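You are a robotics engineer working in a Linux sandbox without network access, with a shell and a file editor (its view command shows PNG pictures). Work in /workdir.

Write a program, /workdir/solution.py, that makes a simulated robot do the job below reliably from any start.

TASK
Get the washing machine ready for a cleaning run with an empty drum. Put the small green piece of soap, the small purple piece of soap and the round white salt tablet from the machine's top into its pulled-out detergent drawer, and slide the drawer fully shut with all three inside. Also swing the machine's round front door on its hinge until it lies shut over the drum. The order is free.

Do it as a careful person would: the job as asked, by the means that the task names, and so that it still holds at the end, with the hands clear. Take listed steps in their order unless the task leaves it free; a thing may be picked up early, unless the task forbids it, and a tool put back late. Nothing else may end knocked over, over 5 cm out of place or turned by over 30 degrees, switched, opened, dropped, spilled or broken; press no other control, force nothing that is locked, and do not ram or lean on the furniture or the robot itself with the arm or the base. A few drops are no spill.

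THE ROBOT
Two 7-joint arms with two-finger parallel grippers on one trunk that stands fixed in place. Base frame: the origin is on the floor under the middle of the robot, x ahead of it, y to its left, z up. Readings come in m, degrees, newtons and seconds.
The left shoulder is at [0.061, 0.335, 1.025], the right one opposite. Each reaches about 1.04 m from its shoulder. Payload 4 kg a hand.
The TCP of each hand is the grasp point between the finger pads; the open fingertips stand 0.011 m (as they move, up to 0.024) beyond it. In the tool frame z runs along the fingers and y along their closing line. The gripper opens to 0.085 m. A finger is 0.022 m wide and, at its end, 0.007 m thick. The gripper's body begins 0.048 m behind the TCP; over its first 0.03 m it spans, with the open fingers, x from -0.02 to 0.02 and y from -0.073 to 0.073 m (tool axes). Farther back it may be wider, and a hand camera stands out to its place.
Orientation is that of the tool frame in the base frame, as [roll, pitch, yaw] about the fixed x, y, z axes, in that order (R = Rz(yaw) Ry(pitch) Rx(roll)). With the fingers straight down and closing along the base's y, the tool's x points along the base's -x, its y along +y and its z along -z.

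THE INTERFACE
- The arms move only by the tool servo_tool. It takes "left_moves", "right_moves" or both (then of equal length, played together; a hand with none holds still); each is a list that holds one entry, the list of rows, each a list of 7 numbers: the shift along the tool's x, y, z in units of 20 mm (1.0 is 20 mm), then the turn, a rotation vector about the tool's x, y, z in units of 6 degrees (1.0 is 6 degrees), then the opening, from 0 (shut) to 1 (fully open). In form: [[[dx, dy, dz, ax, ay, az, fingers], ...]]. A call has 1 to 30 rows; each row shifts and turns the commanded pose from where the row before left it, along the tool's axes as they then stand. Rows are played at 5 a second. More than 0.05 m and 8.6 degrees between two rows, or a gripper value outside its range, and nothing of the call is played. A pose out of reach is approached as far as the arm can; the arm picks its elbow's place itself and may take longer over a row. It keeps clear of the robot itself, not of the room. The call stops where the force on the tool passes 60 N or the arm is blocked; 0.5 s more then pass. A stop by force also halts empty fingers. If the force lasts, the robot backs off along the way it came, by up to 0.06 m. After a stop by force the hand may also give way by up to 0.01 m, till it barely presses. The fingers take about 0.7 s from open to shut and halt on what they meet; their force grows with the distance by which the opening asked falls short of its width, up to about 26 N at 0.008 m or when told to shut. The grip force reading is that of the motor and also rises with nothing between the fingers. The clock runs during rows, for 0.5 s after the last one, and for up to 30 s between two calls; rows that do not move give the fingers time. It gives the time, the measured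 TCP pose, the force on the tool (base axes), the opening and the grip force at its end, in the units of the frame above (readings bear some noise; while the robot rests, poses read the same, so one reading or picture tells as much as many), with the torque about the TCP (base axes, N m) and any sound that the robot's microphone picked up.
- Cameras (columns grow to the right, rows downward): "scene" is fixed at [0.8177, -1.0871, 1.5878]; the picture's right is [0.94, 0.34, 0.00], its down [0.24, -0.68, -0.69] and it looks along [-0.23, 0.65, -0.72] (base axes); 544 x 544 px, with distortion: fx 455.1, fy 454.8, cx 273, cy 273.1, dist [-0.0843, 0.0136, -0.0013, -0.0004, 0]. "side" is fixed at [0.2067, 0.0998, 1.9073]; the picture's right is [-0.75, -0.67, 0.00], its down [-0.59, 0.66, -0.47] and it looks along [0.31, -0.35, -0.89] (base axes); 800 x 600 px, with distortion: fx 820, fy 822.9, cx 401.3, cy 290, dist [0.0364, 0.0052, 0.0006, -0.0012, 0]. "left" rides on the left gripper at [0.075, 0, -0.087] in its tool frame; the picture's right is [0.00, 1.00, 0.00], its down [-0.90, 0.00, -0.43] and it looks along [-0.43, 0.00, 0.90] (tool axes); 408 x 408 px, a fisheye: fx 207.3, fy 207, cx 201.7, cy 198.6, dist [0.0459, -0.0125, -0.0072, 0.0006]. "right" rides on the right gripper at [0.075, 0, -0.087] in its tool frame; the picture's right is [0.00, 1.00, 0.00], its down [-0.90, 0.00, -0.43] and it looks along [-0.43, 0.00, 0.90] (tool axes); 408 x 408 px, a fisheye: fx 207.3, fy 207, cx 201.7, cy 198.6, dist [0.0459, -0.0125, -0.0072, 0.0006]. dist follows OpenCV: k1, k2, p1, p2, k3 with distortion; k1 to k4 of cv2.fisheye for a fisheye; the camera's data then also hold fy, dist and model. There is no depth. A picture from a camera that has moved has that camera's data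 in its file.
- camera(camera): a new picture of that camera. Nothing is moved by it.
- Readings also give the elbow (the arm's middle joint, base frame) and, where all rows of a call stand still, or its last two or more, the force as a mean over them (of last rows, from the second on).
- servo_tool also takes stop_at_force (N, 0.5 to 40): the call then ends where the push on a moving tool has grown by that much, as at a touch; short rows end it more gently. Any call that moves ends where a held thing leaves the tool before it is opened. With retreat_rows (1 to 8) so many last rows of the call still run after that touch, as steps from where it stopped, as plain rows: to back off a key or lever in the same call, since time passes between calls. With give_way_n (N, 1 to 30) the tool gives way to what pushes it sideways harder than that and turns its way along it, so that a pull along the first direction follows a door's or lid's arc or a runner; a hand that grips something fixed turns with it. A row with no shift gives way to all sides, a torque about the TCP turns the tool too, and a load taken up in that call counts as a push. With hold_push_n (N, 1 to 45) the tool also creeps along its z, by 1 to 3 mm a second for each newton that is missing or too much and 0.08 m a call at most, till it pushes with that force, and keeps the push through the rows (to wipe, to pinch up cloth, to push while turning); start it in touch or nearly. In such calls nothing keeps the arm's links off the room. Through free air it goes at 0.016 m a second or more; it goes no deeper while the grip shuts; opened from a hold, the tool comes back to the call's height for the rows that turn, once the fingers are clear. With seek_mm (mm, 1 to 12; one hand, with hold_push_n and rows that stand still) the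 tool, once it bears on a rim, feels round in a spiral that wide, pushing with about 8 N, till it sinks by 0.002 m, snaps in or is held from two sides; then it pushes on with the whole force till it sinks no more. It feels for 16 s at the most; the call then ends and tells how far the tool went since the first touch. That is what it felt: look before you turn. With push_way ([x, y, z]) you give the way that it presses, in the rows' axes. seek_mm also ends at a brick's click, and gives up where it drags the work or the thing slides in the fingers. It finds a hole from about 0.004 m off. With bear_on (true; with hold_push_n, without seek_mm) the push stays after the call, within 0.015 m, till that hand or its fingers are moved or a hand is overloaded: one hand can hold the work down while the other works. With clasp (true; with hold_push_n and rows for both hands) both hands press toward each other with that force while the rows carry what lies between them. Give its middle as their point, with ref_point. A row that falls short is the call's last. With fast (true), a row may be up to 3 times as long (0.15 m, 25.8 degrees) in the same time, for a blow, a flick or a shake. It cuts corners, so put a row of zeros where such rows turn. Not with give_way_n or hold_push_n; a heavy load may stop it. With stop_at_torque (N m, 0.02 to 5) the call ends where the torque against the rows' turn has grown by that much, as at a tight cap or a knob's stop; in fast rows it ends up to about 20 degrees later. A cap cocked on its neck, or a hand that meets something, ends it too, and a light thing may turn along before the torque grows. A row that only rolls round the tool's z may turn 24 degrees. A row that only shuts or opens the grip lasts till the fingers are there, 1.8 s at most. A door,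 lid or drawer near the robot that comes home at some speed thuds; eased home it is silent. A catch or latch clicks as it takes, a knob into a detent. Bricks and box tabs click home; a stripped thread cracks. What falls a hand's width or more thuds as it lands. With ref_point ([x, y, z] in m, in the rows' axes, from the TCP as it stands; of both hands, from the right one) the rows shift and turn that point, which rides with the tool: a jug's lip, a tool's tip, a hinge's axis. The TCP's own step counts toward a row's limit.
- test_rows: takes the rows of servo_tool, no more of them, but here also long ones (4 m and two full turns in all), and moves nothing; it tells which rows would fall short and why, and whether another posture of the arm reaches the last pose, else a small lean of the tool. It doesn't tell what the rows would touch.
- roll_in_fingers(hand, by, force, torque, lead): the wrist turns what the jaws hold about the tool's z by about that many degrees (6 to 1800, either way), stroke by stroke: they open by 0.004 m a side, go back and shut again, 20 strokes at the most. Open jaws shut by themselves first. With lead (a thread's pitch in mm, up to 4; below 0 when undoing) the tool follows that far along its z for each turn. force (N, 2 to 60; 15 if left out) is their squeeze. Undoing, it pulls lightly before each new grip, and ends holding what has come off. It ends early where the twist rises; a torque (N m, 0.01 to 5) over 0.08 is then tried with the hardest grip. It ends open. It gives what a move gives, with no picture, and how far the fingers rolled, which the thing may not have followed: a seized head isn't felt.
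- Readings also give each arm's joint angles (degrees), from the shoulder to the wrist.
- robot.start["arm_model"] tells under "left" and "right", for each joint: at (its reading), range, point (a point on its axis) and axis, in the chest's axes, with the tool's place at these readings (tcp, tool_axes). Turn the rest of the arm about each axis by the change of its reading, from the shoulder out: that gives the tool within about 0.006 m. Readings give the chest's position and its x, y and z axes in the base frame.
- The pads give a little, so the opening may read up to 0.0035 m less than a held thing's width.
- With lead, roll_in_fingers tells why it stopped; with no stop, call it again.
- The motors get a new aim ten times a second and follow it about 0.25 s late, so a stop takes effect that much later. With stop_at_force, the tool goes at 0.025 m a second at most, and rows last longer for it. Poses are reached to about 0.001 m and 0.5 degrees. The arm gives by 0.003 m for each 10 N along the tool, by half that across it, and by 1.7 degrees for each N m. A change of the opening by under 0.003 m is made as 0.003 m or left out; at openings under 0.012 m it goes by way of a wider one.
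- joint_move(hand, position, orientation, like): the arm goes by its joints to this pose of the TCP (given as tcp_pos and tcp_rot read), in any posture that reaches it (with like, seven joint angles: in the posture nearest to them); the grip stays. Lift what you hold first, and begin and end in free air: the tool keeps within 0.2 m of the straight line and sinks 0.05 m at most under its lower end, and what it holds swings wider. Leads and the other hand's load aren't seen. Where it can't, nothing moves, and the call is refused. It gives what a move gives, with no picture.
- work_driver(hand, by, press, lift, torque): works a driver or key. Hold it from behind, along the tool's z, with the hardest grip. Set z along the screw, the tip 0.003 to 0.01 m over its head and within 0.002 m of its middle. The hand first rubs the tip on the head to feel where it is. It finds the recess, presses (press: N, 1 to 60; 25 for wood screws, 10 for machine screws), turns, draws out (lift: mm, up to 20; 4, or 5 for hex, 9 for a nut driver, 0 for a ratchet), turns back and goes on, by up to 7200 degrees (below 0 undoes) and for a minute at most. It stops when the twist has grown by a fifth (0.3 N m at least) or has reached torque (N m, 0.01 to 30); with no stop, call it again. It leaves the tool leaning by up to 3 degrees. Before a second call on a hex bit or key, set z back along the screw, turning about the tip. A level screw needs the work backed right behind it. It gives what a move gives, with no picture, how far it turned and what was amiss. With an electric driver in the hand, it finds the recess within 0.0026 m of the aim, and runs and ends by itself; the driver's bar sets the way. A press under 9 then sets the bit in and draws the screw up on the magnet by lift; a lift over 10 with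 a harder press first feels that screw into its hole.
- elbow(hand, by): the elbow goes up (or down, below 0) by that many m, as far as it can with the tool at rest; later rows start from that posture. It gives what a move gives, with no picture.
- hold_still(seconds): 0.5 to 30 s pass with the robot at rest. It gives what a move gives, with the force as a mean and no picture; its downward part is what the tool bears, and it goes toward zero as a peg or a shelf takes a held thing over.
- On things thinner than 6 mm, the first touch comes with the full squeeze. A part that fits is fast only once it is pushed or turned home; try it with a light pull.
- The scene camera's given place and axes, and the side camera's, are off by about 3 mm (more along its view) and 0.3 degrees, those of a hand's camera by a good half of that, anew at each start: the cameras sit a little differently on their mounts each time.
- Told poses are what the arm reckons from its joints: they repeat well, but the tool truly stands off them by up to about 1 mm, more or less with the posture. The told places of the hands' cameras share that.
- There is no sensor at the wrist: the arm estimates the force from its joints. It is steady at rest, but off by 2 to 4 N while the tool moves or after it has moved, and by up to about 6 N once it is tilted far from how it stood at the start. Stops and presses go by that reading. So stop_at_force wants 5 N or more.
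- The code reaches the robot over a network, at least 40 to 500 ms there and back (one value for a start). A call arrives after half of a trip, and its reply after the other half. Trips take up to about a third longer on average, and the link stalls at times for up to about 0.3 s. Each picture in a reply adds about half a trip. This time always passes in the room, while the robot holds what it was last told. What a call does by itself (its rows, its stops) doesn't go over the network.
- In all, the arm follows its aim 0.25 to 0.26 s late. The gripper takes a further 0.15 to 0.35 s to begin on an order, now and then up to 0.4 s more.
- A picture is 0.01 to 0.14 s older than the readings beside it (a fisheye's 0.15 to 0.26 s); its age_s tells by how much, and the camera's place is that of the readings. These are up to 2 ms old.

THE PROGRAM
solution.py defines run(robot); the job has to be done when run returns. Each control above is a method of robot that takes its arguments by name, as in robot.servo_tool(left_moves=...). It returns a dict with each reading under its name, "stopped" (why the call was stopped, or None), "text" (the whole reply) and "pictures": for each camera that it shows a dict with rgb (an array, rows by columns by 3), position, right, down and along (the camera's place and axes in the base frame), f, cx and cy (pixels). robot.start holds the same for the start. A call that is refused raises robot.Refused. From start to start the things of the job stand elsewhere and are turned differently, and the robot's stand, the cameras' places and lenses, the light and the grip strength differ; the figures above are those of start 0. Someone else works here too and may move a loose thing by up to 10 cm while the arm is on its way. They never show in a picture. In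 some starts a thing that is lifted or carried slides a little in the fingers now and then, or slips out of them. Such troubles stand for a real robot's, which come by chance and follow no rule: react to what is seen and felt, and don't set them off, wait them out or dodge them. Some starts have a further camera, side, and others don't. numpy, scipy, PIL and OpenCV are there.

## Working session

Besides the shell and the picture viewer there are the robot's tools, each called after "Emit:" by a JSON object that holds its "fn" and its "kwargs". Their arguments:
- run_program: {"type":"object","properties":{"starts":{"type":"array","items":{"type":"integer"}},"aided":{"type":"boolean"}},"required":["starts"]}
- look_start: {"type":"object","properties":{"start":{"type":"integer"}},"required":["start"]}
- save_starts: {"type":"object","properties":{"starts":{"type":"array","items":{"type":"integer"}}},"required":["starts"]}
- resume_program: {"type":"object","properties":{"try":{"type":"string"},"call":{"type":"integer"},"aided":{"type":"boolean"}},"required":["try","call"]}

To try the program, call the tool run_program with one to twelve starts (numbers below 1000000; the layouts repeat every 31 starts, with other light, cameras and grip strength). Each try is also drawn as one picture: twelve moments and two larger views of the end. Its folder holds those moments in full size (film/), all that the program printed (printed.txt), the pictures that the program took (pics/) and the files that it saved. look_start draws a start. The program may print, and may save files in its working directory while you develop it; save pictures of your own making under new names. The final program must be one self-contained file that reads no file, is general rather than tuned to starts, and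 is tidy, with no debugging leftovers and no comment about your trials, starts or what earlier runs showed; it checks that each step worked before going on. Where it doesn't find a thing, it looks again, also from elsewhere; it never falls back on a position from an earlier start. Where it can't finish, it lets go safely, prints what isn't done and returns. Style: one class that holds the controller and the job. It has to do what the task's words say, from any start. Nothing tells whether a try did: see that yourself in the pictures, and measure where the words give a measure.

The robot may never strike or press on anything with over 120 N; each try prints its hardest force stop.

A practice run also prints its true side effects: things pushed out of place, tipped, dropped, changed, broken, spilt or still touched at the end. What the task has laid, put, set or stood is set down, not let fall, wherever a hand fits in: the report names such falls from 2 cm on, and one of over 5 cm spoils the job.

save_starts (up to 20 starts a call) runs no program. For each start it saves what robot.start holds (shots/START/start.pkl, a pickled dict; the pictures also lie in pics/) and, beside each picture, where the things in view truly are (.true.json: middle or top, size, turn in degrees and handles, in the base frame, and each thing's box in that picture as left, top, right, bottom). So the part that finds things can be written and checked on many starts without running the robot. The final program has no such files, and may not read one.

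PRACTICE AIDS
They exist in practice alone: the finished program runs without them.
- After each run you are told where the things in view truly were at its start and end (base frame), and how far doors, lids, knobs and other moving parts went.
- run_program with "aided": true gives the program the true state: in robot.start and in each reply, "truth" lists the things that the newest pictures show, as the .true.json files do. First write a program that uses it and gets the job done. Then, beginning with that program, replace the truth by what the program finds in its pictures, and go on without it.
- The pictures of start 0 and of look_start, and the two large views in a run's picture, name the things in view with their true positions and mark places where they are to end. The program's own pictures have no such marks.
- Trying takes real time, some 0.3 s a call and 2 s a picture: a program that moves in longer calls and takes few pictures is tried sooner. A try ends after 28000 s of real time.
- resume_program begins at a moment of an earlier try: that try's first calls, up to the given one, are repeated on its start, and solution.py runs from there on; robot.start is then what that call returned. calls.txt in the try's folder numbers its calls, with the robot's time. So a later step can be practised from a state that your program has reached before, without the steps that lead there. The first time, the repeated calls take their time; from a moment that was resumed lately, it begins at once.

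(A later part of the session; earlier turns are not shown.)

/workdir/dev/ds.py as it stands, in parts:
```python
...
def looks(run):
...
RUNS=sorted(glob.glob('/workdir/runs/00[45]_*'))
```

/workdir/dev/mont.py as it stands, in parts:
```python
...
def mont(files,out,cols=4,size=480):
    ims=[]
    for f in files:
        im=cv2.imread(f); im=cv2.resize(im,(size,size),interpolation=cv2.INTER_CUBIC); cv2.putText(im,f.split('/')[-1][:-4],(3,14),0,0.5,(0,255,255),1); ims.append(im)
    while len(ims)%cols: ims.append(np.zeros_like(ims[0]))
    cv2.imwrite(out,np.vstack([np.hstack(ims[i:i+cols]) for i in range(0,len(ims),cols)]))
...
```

View /workdir/dev/m.png

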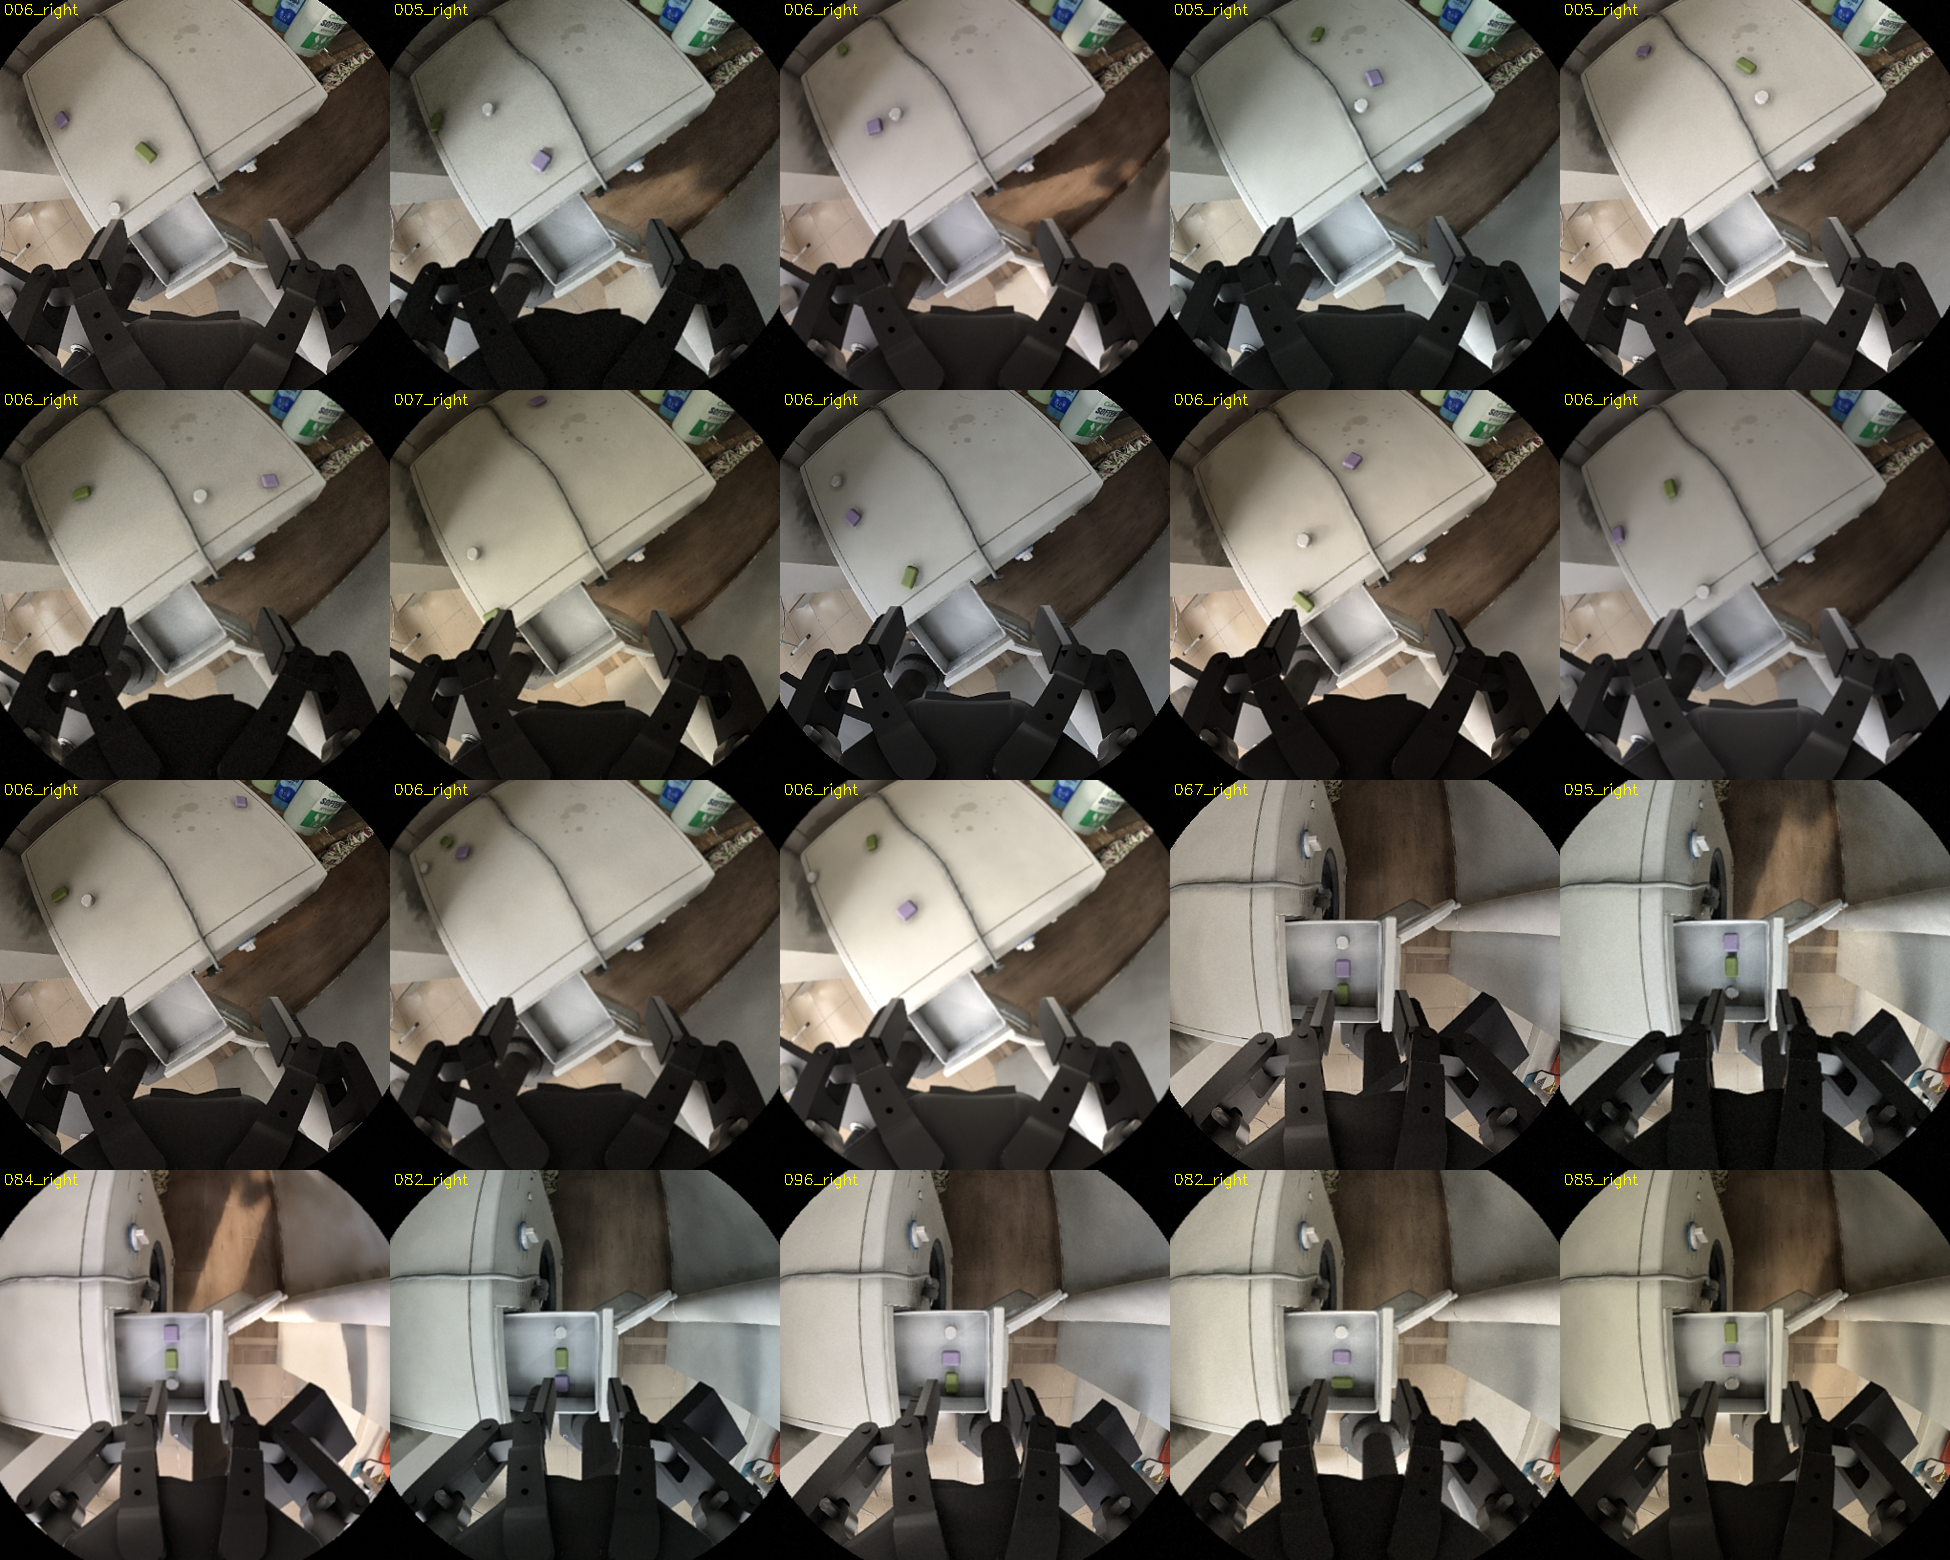

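```bash
cd /workdir; ls; ls dev runs; cat dev/lib.py; cat dev/ds.py dev/mont.py
```

```text
dev
m1.png
pics
runs
shots
solution.py
start0
summ.py
summ2.py
dev:
aided.py
base.py
dr.png
ds.py
el.py
floor.png
front.png
hand.png
lib.py
m.png
m2.png
mont.py
o1.py
o2.py
o3.py
o4.py
o5.py
o6.py
top.png
walls.png

runs:
003_start2
004_start2
005_start1
005_start11
005_start12
005_start13
005_start14
005_start19
005_start27
005_start28
005_start29
005_start4
005_start6
005_start8
import pickle, json, os, numpy as np, cv2
def load(s):
    d=pickle.load(open(f'/workdir/shots/{s}/start.pkl','rb'))
    th=json.load(open(f'/workdir/shots/{s}/pics/000_scene.true.json'))['things']
    return d,th
def frame(th):
    door=[t for t in th if t['name']=='washing machine door'][0]
    c=np.sqrt(.5)
    return np.array([*door['pivot'][:2],0]), np.array([[c,c,0],[-c,c,0],[0,0,1]])  # columns u,w,z
def proj(p,P):
    P=np.asarray(P,float); d=P-np.asarray(p['position'])
    x=d@np.asarray(p['right']); y=d@np.asarray(p['down']); z=d@np.asarray(p['along'])
    k=p['dist']
    if p['model']=='fisheye':
        r=np.hypot(x,y)+1e-12; t=np.arctan2(r,z); t2=t*t
        td=t*(1+t2*(k[0]+t2*(k[1]+t2*(k[2]+t2*k[3]))))
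        a=x/r*td; b=y/r*td; ok=t<1.2
    else:
        ok=z>0.05; z=np.where(ok,z,1); x=x/z;y=y/z; r2=x*x+y*y; ok&=r2<1.5
        g=1+r2*(k[0]+r2*(k[1]+r2*k[4]))
        a=x*g+2*k[2]*x*y+k[3]*(r2+2*x*x); b=y*g+k[2]*(r2+2*y*y)+2*k[3]*x*y
    uv=np.stack([a*p['f']+p['cx'],b*p['fy']+p['cy']],-1)
    return np.where(ok[...,None],uv,-1e4)
def ray(p,uv):
    uv=np.asarray(uv,float).reshape(-1,1,2)
    K=np.array([[p['f'],0,p['cx']],[0,p['fy'],p['cy']],[0,0,1]])
    if p['model']=='fisheye': n=cv2.fisheye.undistortPoints(uv,K,np.array(p['dist'],float))
    else: n=cv2.undistortPoints(uv,K,np.array(p['dist'],float))
    n=n.reshape(-1,2)
    r=n[:,:1]*np.array(p['right'])+n[:,1:]*np.array(p['down'])+np.array(p['along'])
    return r/np.linalg.norm(r,axis=1,keepdims=True)
def ortho(p,O,R,o,a,b,na,nb,res):
    A,B=np.meshgrid(np.arange(na)*res,np.arange(nb)*res)
    P=np.asarray(o)+A[...,None]*np.asarray(a)+B[...,None]*np.asarray(b)
    uv=proj(p,O+P@R.T).astype(np.float32)
    im=cv2.remap(p['rgb'],uv[...,0],uv[...,1],cv2.INTER_CUBIC)
    h,w=p['rgb'].shape[:2]
    ok=(uv[...,0]>0)&(uv[...,1]>0)&(uv[...,0]<w-1)&(uv[...,1]<h-1)
    return im,ok
def grid(im,a0,b0,sa,sb,res,step=0.05):
    im=im.copy(); h,w=im.shape[:2]
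    for v in np.arange(-2,2,step):
        x=int(round((v-a0)*sa/res)); y=int(round((v-b0)*sb/res))
        if 0<=x<w:
            im[::6,x]=(255,0,0); cv2.putText(im,'%.2f'%v,(x+1,10),0,0.35,(255,255,0),1)
        if 0<=y<h:
            im[y,::6]=(255,0,0); cv2.putText(im,'%.2f'%v,(0,y-1),0,0.35,(255,255,0),1)
    return im
def save(n,im): cv2.imwrite(n,im[...,::-1] if im.ndim==3 else im)
def loadpic(path):
    p=json.load(open(path[:-4]+'.json')); p={k:(np.array(v) if isinstance(v,list) else v) for k,v in p.items()}
    p['rgb']=cv2.imread(path)[...,::-1].copy(); return p
import json,glob,os,numpy as np
from lib import *
def looks(run):
    L=json.load(open(run+'/looks.json')); pics=sorted(f for f in glob.glob(run+'/pics/*.png') if '000_' not in f)
    assert len(L)==len(pics),(len(L),len(pics))
    s=int(run.split('start')[-1]); O,R=frame(load(s%31)[1])
    for l,f in zip(L,pics):
        l['file']=f; l['O']=O; l['R']=R; it={}
        for t in l['truth']:
            if t['name'] in('salt tablet','soap end'):
                n='tablet' if t['name'][1]=='a' else 'green' if t['size'][0]>0.04 else 'purple'
                it[n]=np.array([*((np.array(t['centre'])-O)@R),t['yaw']+45,t['tilt']])
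        l['items']=it
    return L
RUNS=sorted(glob.glob('/workdir/runs/00[45]_*'))
import sys,cv2,numpy as np
def mont(files,out,cols=4,size=480):
    ims=[]
    for f in files:
        im=cv2.imread(f); im=cv2.resize(im,(size,size),interpolation=cv2.INTER_CUBIC); cv2.putText(im,f.split('/')[-1][:-4],(3,14),0,0.5,(0,255,255),1); ims.append(im)
    while len(ims)%cols: ims.append(np.zeros_like(ims[0]))
    cv2.imwrite(out,np.vstack([np.hstack(ims[i:i+cols]) for i in range(0,len(ims),cols)]))
if __name__=='__main__': mont(sys.argv[4:],sys.argv[1],int(sys.argv[2]),int(sys.argv[3]))
```

```bash
cd /workdir; cat dev/aided.py
```

```text
import json
import numpy as np
from scipy.spatial.transform import Rotation

TOP=0.85; FLOOR=0.72
SIZES={'green':(0.043,0.025,0.014),'purple':(0.036,0.030,0.013),'tablet':(0.027,0.027,0.016)}
BOXES=np.array([[[-0.25,0.25,0],[-0.122,1,2]],[[-0.2,0.66,0],[1,1,2]],[[0.22,0.54,0],[0.40,0.7,1.15]],[[0.56,0.08,0],[0.8,0.7,1.15]]])
class Job:
    def __init__(s,robot):
        s.robot=robot; s.state=robot.start; s.truth=robot.start['truth']; s.grip=1.0; s.log=[]
        door=[t for t in s.truth if t['name']=='washing machine door'][0]
        c=np.sqrt(.5); s.origin=np.array([*door['pivot'][:2],0]); s.axes=np.array([[c,c,0],[-c,c,0],[0,0,1]])
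        s.shoulder=(np.array([0.061,-0.335,1.025])-s.origin)@s.axes
        s.cord=np.array([[np.interp(w,[0.02,.1,.2,.28,.36,.48,.56],[.18,.19,.205,.208,.196,.198,.19]),w,0.855,0.006] for w in np.arange(0.02,0.56,0.008)])
    @staticmethod
    def attitude(h,t):
        return Rotation.from_euler('ZY',[h,-t],degrees=True).as_matrix()@np.diag([1.,-1,-1])
    def tool(s,hand='right'):
        return np.array(s.state[hand+'_tcp_pos']),Rotation.from_euler('xyz',s.state[hand+'_tcp_rot'],degrees=True).as_matrix()
    def pose(s):
        p,R=s.tool(); R=s.axes.T@R
        h=np.degrees(np.arctan2(R[0,1],-R[1,1])); h=(h+180)%360-180
        return np.array([*((p-s.origin)@s.axes),h,np.degrees(np.arctan2(R[2,0],-R[2,2]))])
    def play(s,frames,hand='right',grip=None,**kw):
        for i in range(0,len(frames),30):
            p,R=s.tool(hand); rows=[]
            for q,S in frames[i:i+30]:
                rows.append([float(x) for x in (*(R.T@(q-p)/0.02),*(Rotation.from_matrix(R.T@S).as_rotvec(degrees=True)/6),s.grip if grip is None else grip)]); p,R=q,S
            s.state=s.robot.servo_tool(**{hand+'_moves':[rows]},**kw)
            snd=[l for l in s.state['text'].split('\n') if not l.startswith(('left','right_','chest','time','right joints'))]
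            if hand=='right': print('  t',s.state['time'],np.round(s.pose(),4),'err',np.round((s.tool()[0]-p)*1000,1),'gap',s.state['right_finger_gap'],s.state['right_gripper_force'],'F',s.state['right_wrist_force'],'q',s.state['right_joint angles'],'el',np.round((np.array(s.state['right_elbow'])-s.origin)@s.axes,2),s.state['stopped'],snd)
            if s.state['stopped']: return False
        return True
    def move(s,*poses,step=0.03,**kw):
        a=s.pose(); fr=[]
        for b in poses:
            b=np.array(b,float)
            n=int(max(1,np.ceil(np.linalg.norm(b[:3]-a[:3])/step),np.ceil(np.linalg.norm(b[3:]-a[3:])/7.5)))
            for k in range(1,n+1):
                q=a+(b-a)*k/n; fr.append((s.origin+s.axes@q[:3],s.axes@s.attitude(*q[3:])))
            a=b
        return s.play(fr,**kw)
    def jaws(s,gap,rows=1):
        s.grip=gap/0.085
        s.state=s.robot.servo_tool(right_moves=[[[0,0,0,0,0,0,s.grip]]*rows])
        print('  jaws',gap,s.state['right_finger_gap'],s.state['right_gripper_force'],s.state['stopped'],np.round(s.pose(),4))
    def look(s,tag,cam='right'):
        r=s.robot.camera(camera=cam); s.truth=r['truth']
        s.log.append(dict(tag=tag,cam=cam,truth=r['truth'],pos=list(map(float,r['pictures'][cam]['position'])),gap=s.state['right_finger_gap'],pose=list(s.pose())))
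        json.dump(s.log,open('looks.json','w'))
        return r['pictures'][cam]
    def items(s):
        o={}
        for t in s.truth:
            if t['name'] in('salt tablet','soap end'):
                n='tablet' if t['name'][1]=='a' else 'green' if t['size'][0]>0.04 else 'purple'
                o[n]=np.array([*((np.array(t['centre'])-s.origin)@s.axes),t['yaw']+45])
        return o
    @staticmethod
    def tip(g): return np.sqrt(0.0575**2-(g/2-0.0055)**2)-0.033
    def balls(s,g):
        t=s.tip(g); h=g/2
        half=[(x,h+0.0035,t-z,0.004) for x in(-0.008,0,0.008) for z in(0.003,0.012,0.024)]
        half+=[(x,y,z,0.009) for x in(-0.01,0.01) for y,z in((h+0.024,t-0.051),(0.06,-0.072),(0.06,-0.087))]
        half+=[(-0.05,0.012,-0.093,0.012),(0.075,0.033,-0.155,0.02),(0.087,0.005,-0.10,0.02)]
        half=np.array(half)
        return np.vstack([half,half*[1,-1,1,1],[(0,0,-z,r) for z,r in((.11,.04),(.15,.04),(.2,.042),(.25,.046),(.31,.058))]])
    def wrist(s,pose): return pose[:3]-0.31*s.attitude(*pose[3:])[:,2]
    def stretch(s,pose): return np.linalg.norm(s.wrist(pose)-s.shoulder)
    def clearance(s,pose,g,clutter):
        b=s.balls(g); c=pose[:3]+b[:,:3]@s.attitude(*pose[3:]).T; r=b[:,3]
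        w=s.wrist(pose); back=(s.shoulder-w)*[1,1,0]; back/=np.linalg.norm(back)
        c=np.vstack([c,w+0.07*back,w+0.14*back]); r=np.r_[r,0.05,0.05]
        d=np.maximum(BOXES[:,0]-c[:,None],c[:,None]-BOXES[:,1])
        room=(np.linalg.norm(d.clip(0),axis=2)+d.max(2).clip(None,0)-r[:,None]).min()
        things=(np.linalg.norm(c[:,None]-clutter[:,:3],axis=2)-r[:,None]-clutter[:,3]).min()
        return room,things
    def clutter(s,items,skip):
        o=[s.cord]
        for n,p in items.items():
            if n!=skip:
                L,W,H=SIZES[n]; d=np.array([np.cos(np.radians(p[3])),np.sin(np.radians(p[3])),0])
                e=np.array([-d[1],d[0],0])
                o.append([[*(p[:3]+a*d*(L/2-0.007)+b*e*(W/2-0.007)),0.008] for a in(-1,0,1) for b in(-1,0,1)])
        return np.vstack(o)
    def pinch(s,spot,heading,tilt,width):
        t=np.radians(tilt); tip=s.tip(width)
        low=tip*np.cos(t)+0.011*np.sin(t); apex=tip*np.sin(t)-0.011*np.cos(t)
        h=0.008
        ahead=(min(h/max(np.tan(t),1e-6),0.022/np.cos(t)-h*np.tan(t))-h*np.tan(t))/2
        o=apex+ahead; a=np.radians(heading)
        return np.array([spot[0]-o*np.cos(a),spot[1]-o*np.sin(a),spot[2]+low+0.0015,heading,tilt])
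    def hover(s,pose,d=0.06):
        z=s.attitude(*pose[3:])[:,2]; v=np.array([0,0,1])-z; v/=np.linalg.norm(v)
        return pose+[*(v*d),0,0]
    def plan(s,name,p,clutter):
        L,W,H=SIZES[name]; best=None
        az=np.degrees(np.arctan2(*(p[:2]-s.shoulder[:2])[::-1]))
        for heading in p[3]+np.arange(-360,361,7.5):
            if not -60<heading<150: continue
            rel=np.radians(heading-p[3]); skew=abs((heading-p[3]+45)%90-45) if name!='tablet' else 0
            width=abs(L*np.sin(rel))+abs(W*np.cos(rel)) if name!='tablet' else W
            across=abs(np.sin(rel))>0.7 and name!='tablet'
            for tilt in(0,10,20,28,35,42,48,54):
                pose=s.pinch([p[0],p[1],TOP],heading,tilt,L if across else W); up=s.hover(pose)
                far=max(s.stretch(pose),s.stretch(up))
                if far>0.728: continue
                gap=width+0.016
                room,things=np.minimum(s.clearance(pose,gap,clutter),s.clearance(up,gap,clutter))
                cost=tilt/60+(tilt>10)+skew/12+0.4*across*(L-W)/0.018+abs(heading-az)/300+max(0,far-0.705)*40+max(0,0.025-room)*100+max(0,0.008-room)*600+max(0,0.008-things)*300
                if best is None or cost<best[0]: best=(cost,pose,gap,L if across else W,skew,far,room,things)
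        return best
    def travel(s,goal,gap,clutter):
        a=s.pose(); opts=[]
        for via in([],[[0.10,0.08,max(a[2],goal[2]),60,max(a[4],goal[4])/2]],[[0.12,0.12,max(a[2],goal[2]),a[3],a[4]],[0.12,0.12,max(a[2],goal[2]),goal[3],goal[4]]]):
            pts=[a,*map(np.array,via),goal]
            path=[x+(y-x)*k for x,y in zip(pts,pts[1:]) for k in np.linspace(0,1,12)]
            room=min(s.clearance(q,gap,clutter)[0] for q in path); far=max(s.stretch(q) for q in path)
            ends=min(s.clearance(q,gap,clutter)[0] for q in(a,goal))
            ok=min(room-min(ends-0.002,0.03),0)+min(0.73-far,0)
            opts.append((ok,via))
            if ok==0: break
        ok,via=max(opts,key=lambda o:o[0]); print('  travel',ok,len(via))
        return s.move(*via,goal)
    def park(s):
        p,R=s.tool('left')
        if p[1]<0.25:
            a=np.array([0.29,p[1],1.13]); b=np.array([0.29,0.3,1.13])
            s.play([(x,R) for x in np.vstack([np.linspace(p,a,10)[1:],np.linspace(a,b,12)[1:]])],'left',1.0)
    def do(s):
        s.park()
        s.move([0.08,-0.10,1.12,-60,0],[0.06,-0.10,1.0,0,15]); s.look('drawer')
        s.move([0.12,0.0,1.10,55,25]); s.look('survey1')
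        s.move([0.10,0.26,1.04,80,40]); s.look('survey2')
        s.move([0.30,0.15,1.04,50,40]); s.look('survey3')
        slots=[0.092,-0.008,0.042]
        for k in range(12):
            it={n:p for n,p in s.items().items() if p[2]>0.8}
            if not it: break
            name=min(it,key=lambda n:np.linalg.norm(it[n][:2]-s.shoulder[:2]))
            cl=s.clutter(it,name)
            cost,pose,gap,width,*info=s.plan(name,it[name],cl)
            print(name,np.round(it[name],3),'plan',round(cost,2),np.round(pose,3),gap,np.round(info,3))
            s.grip=gap/0.085
            s.travel(s.hover(pose),gap,cl); s.look('hover '+name)
            if np.linalg.norm(s.items()[name][:2]-it[name][:2])>0.002: print('MOVED',s.items()[name]); continue
            s.move(s.hover(pose,0.02)); s.move(pose,step=0.005,stop_at_force=8); s.look('down '+name)
            s.jaws(0)
            up=pose+[0,0,0.02,0,0]
            ok=s.move(up); s.look('held '+name)
            if not ok or s.state['right_finger_gap']<0.015:
                print('LOST'); s.jaws(gap); s.move(s.hover(pose)); s.look('lost'); continue
            width=s.state['right_finger_gap']+0.002
            if pose[4]>10:
                end=s.pinch([0.07,0.13,TOP],65,pose[4],width)
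                ok=s.travel(end+[0,0,0.02,0,0],width,cl)
                if ok: s.move(end,step=0.005,stop_at_force=6)
                s.jaws(width+0.012); s.move(s.hover(s.pose())); s.look('staged '+name)
            else:
                end=s.pinch([slots[0],-0.059,FLOOR],0,pose[4],width)
                ok=s.travel(np.array([end[0]+0.01,0.08,up[2],0,end[4]]),width,cl)
                if ok: ok=s.move([*end[:2],up[2],*end[3:]],end+[0,0,0.015,0,0])
                if ok: s.move(end,step=0.005,stop_at_force=6); s.look('set '+name); s.look('set','scene')
                s.jaws(width+0.008); q=s.pose(); q[2]=0.93
                s.move(q,[0.06,-0.10,1.0,0,15]); s.look('drawer')
                if s.items()[name][2]<0.8: slots.pop(0)
            print(s.items())
        s.grip=0
        s.move([0.042,-0.20,0.92,-90,0],[0.042,-0.19,0.80,-90,0]); s.look('front')
        s.move([0.042,-0.07,0.80,-90,-12],[0.042,0.0,0.80,-90,-18],step=0.01,stop_at_force=12)
        print([t for t in s.state.get('truth',[]) if 'drawer' in t['name']])
        s.look('pushed'); print([t for t in s.truth if 'drawer' in t['name']])
        q=s.pose(); s.move(q+[0,-0.05,0,0,0],[0.10,-0.12,0.88,-90,-10]); s.look('shut drawer')
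        s.move([0.12,-0.22,0.80,-100,0]); s.look('door'); s.look('door','scene')
        def on(angle,off):
            a=np.radians(angle); d=np.array([np.cos(a),-np.sin(a)]); n=np.array([-np.sin(a),-np.cos(a)])
            lean=np.interp(angle,[0,60],[30,12]); h=np.interp(angle,[0,60],[-90,-135])
            tipp=np.array([*(0.32*d+off*n),0.58]); R=s.attitude(h,-lean)
            return np.array([*(tipp-R@[-0.011,0,0.024]),h,-lean])
        a=on(60,0.05); s.move([*a[:2],0.78,*a[3:]],a); s.look('door near')
        s.move(*[on(x,0.015) for x in np.arange(60,-5,-4)],stop_at_force=15)
        s.look('door pushed'); print([t for t in s.truth if 'door' in t['name']])
        q=s.pose(); s.move(q+[0,-0.05,0,0,0],[0.25,-0.16,0.80,-90,-10]); s.look('door shut'); s.look('door shut','scene')
        print([t for t in s.truth if 'door' in t['name']])
def run(robot):
    np.set_printoptions(suppress=True,linewidth=200)
    Job(robot).do()
```

View /workdir/start0/pics/000_scene.png

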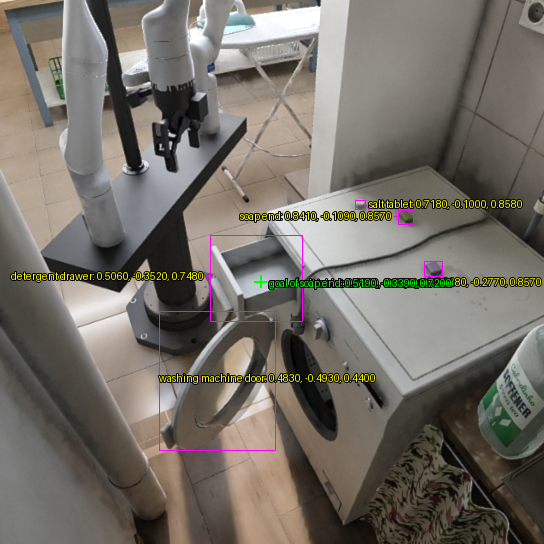

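```bash
cd /workdir/dev; ls ../runs/005_start1 ../runs/005_start1/pics | head -80; python -c "
from mont import mont
mont([f'/workdir/shots/{s}/pics/000_scene.png' for s in range(1,13)],'m.png',4,400)
mont([f'/workdir/shots/{s}/pics/000_right.png' for s in range(1,13)],'m2.png',4,400)
"; nproc; python -c "import cv2,scipy,numpy;print(cv2.__version__,scipy.__version__,numpy.__version__)"
```

```text
../runs/005_start1:
calls.txt
film
film.png
looks.json
pics
printed.txt
solution.py

../runs/005_start1/pics:
000_left.json
000_left.png
000_right.json
000_right.png
000_scene.json
000_scene.png
000_side.json
000_side.png
002_right.json
002_right.png
005_right.json
005_right.png
008_right.json
008_right.png
010_right.json
010_right.png
013_right.json
013_right.png
016_right.json
016_right.png
020_right.json
020_right.png
025_right.json
025_right.png
026_scene.json
026_scene.png
029_right.json
029_right.png
032_right.json
032_right.png
035_right.json
035_right.png
039_right.json
039_right.png
044_right.json
044_right.png
045_scene.json
045_scene.png
048_right.json
048_right.png
051_right.json
051_right.png
054_right.json
054_right.png
058_right.json
058_right.png
061_right.json
061_right.png
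064_right.json
064_right.png
067_right.json
067_right.png
071_right.json
071_right.png
077_right.json
077_right.png
079_right.json
079_right.png
083_right.json
083_right.png
086_right.json
086_right.png
091_right.json
091_right.png
092_scene.json
092_scene.png
095_right.json
095_right.png
098_right.json
098_right.png
2
4.12.0 1.16.1 2.3.5
```

View /workdir/dev/m.png

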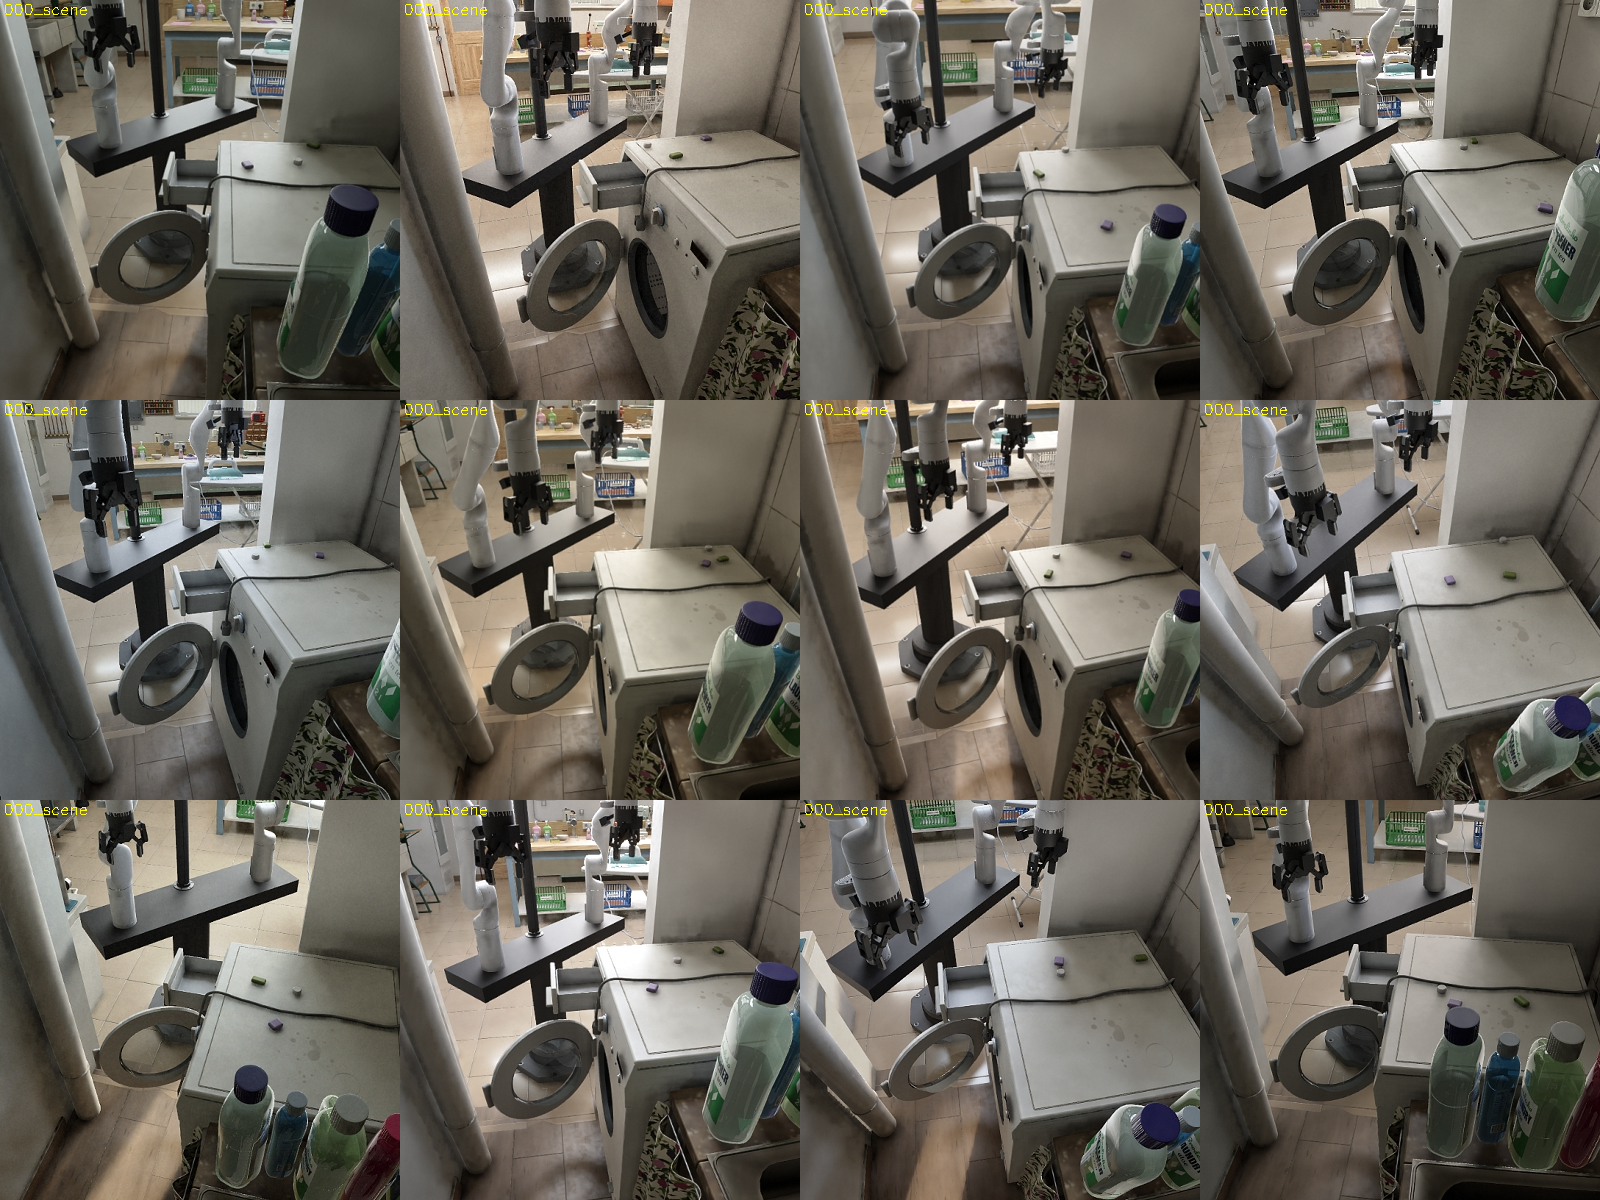

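View /workdir/dev/m2.png

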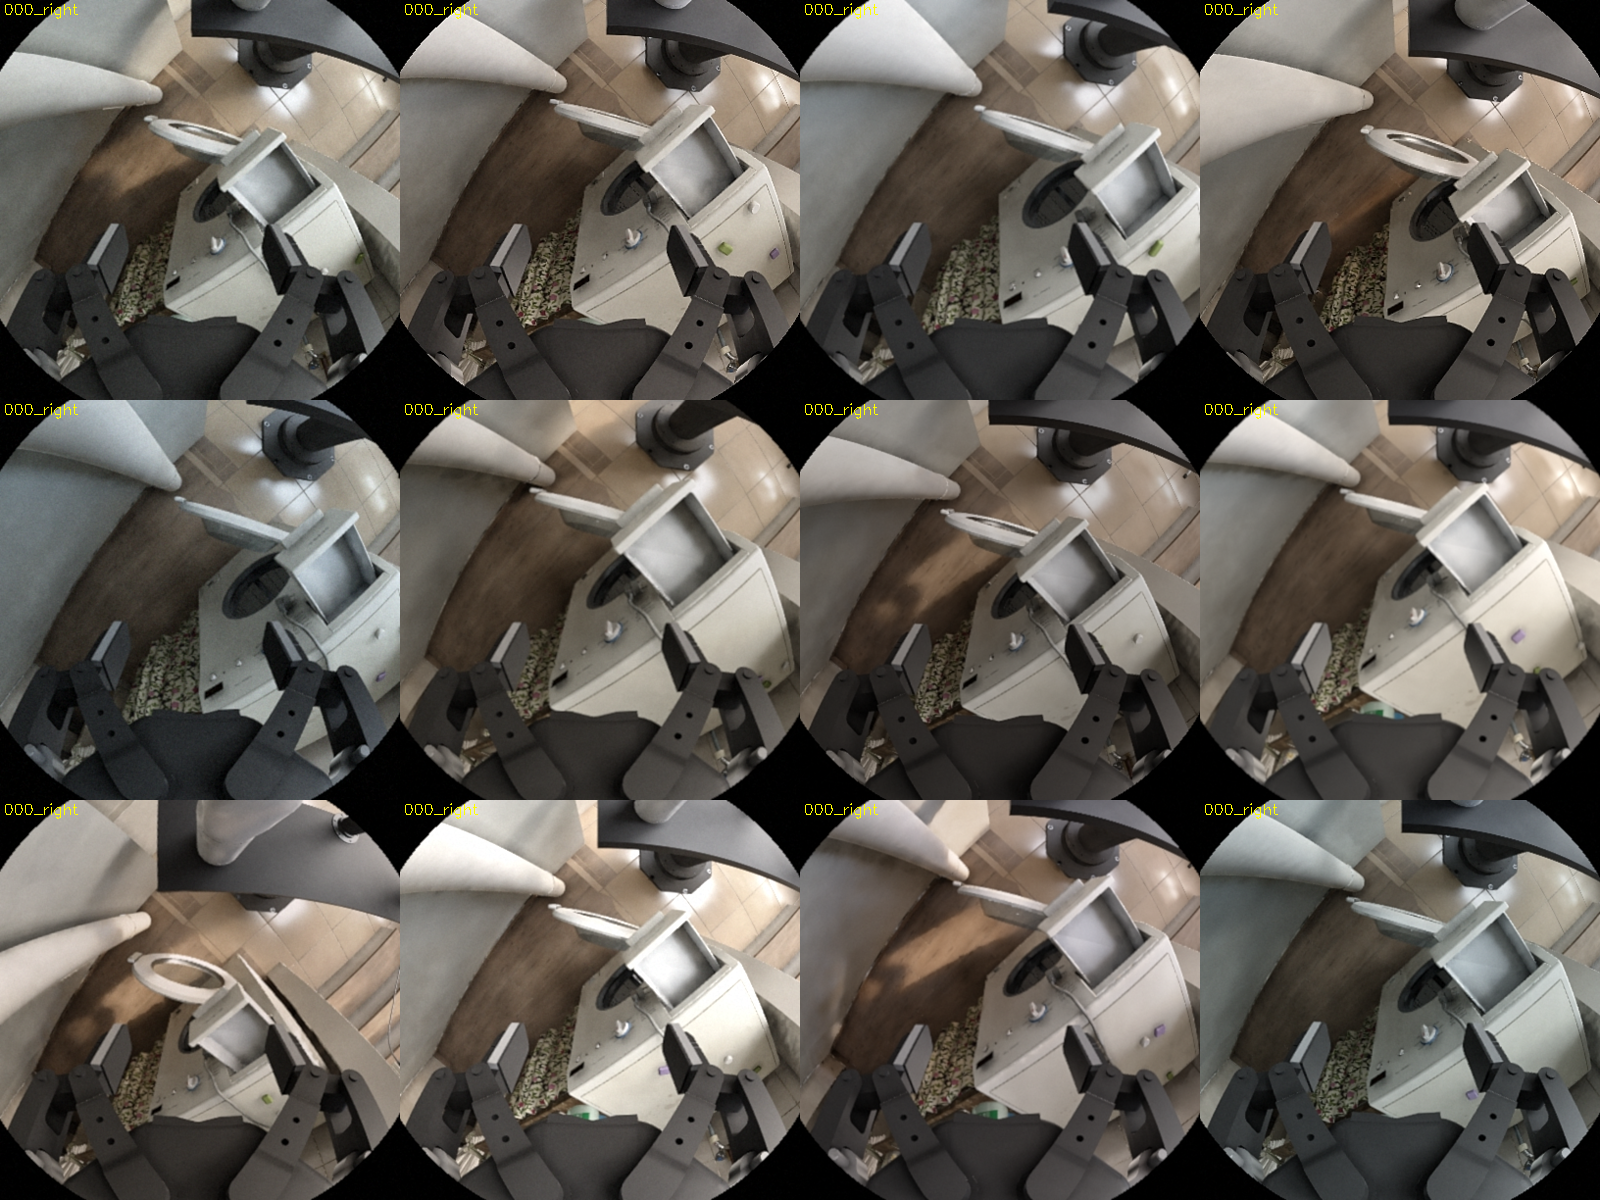

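```bash
cd /workdir/dev; python -c "
from mont import mont
from ds import *
fs=[]
for r in RUNS:
    for l in looks(r):
        if l['tag']=='survey1': fs.append(l['file'])
mont(fs[:12],'m.png',4,408)
L=looks(RUNS[3]); print(RUNS[3],[l['tag'] for l in L])
mont([l['file'] for l in L][:20],'m2.png',5,340)
"
```

```text
/workdir/runs/005_start12 ['drawer', 'survey1', 'survey2', 'survey3', 'hover tablet', 'down tablet', 'held tablet', 'set tablet', 'set', 'drawer', 'hover purple', 'down purple', 'held purple', 'set purple', 'set', 'drawer', 'hover green', 'down green', 'held green', 'staged green', 'hover green', 'down green', 'held green', 'set green', 'set', 'drawer', 'front', 'pushed', 'shut drawer', 'door', 'door', 'door near', 'door pushed', 'door shut', 'door shut']
```

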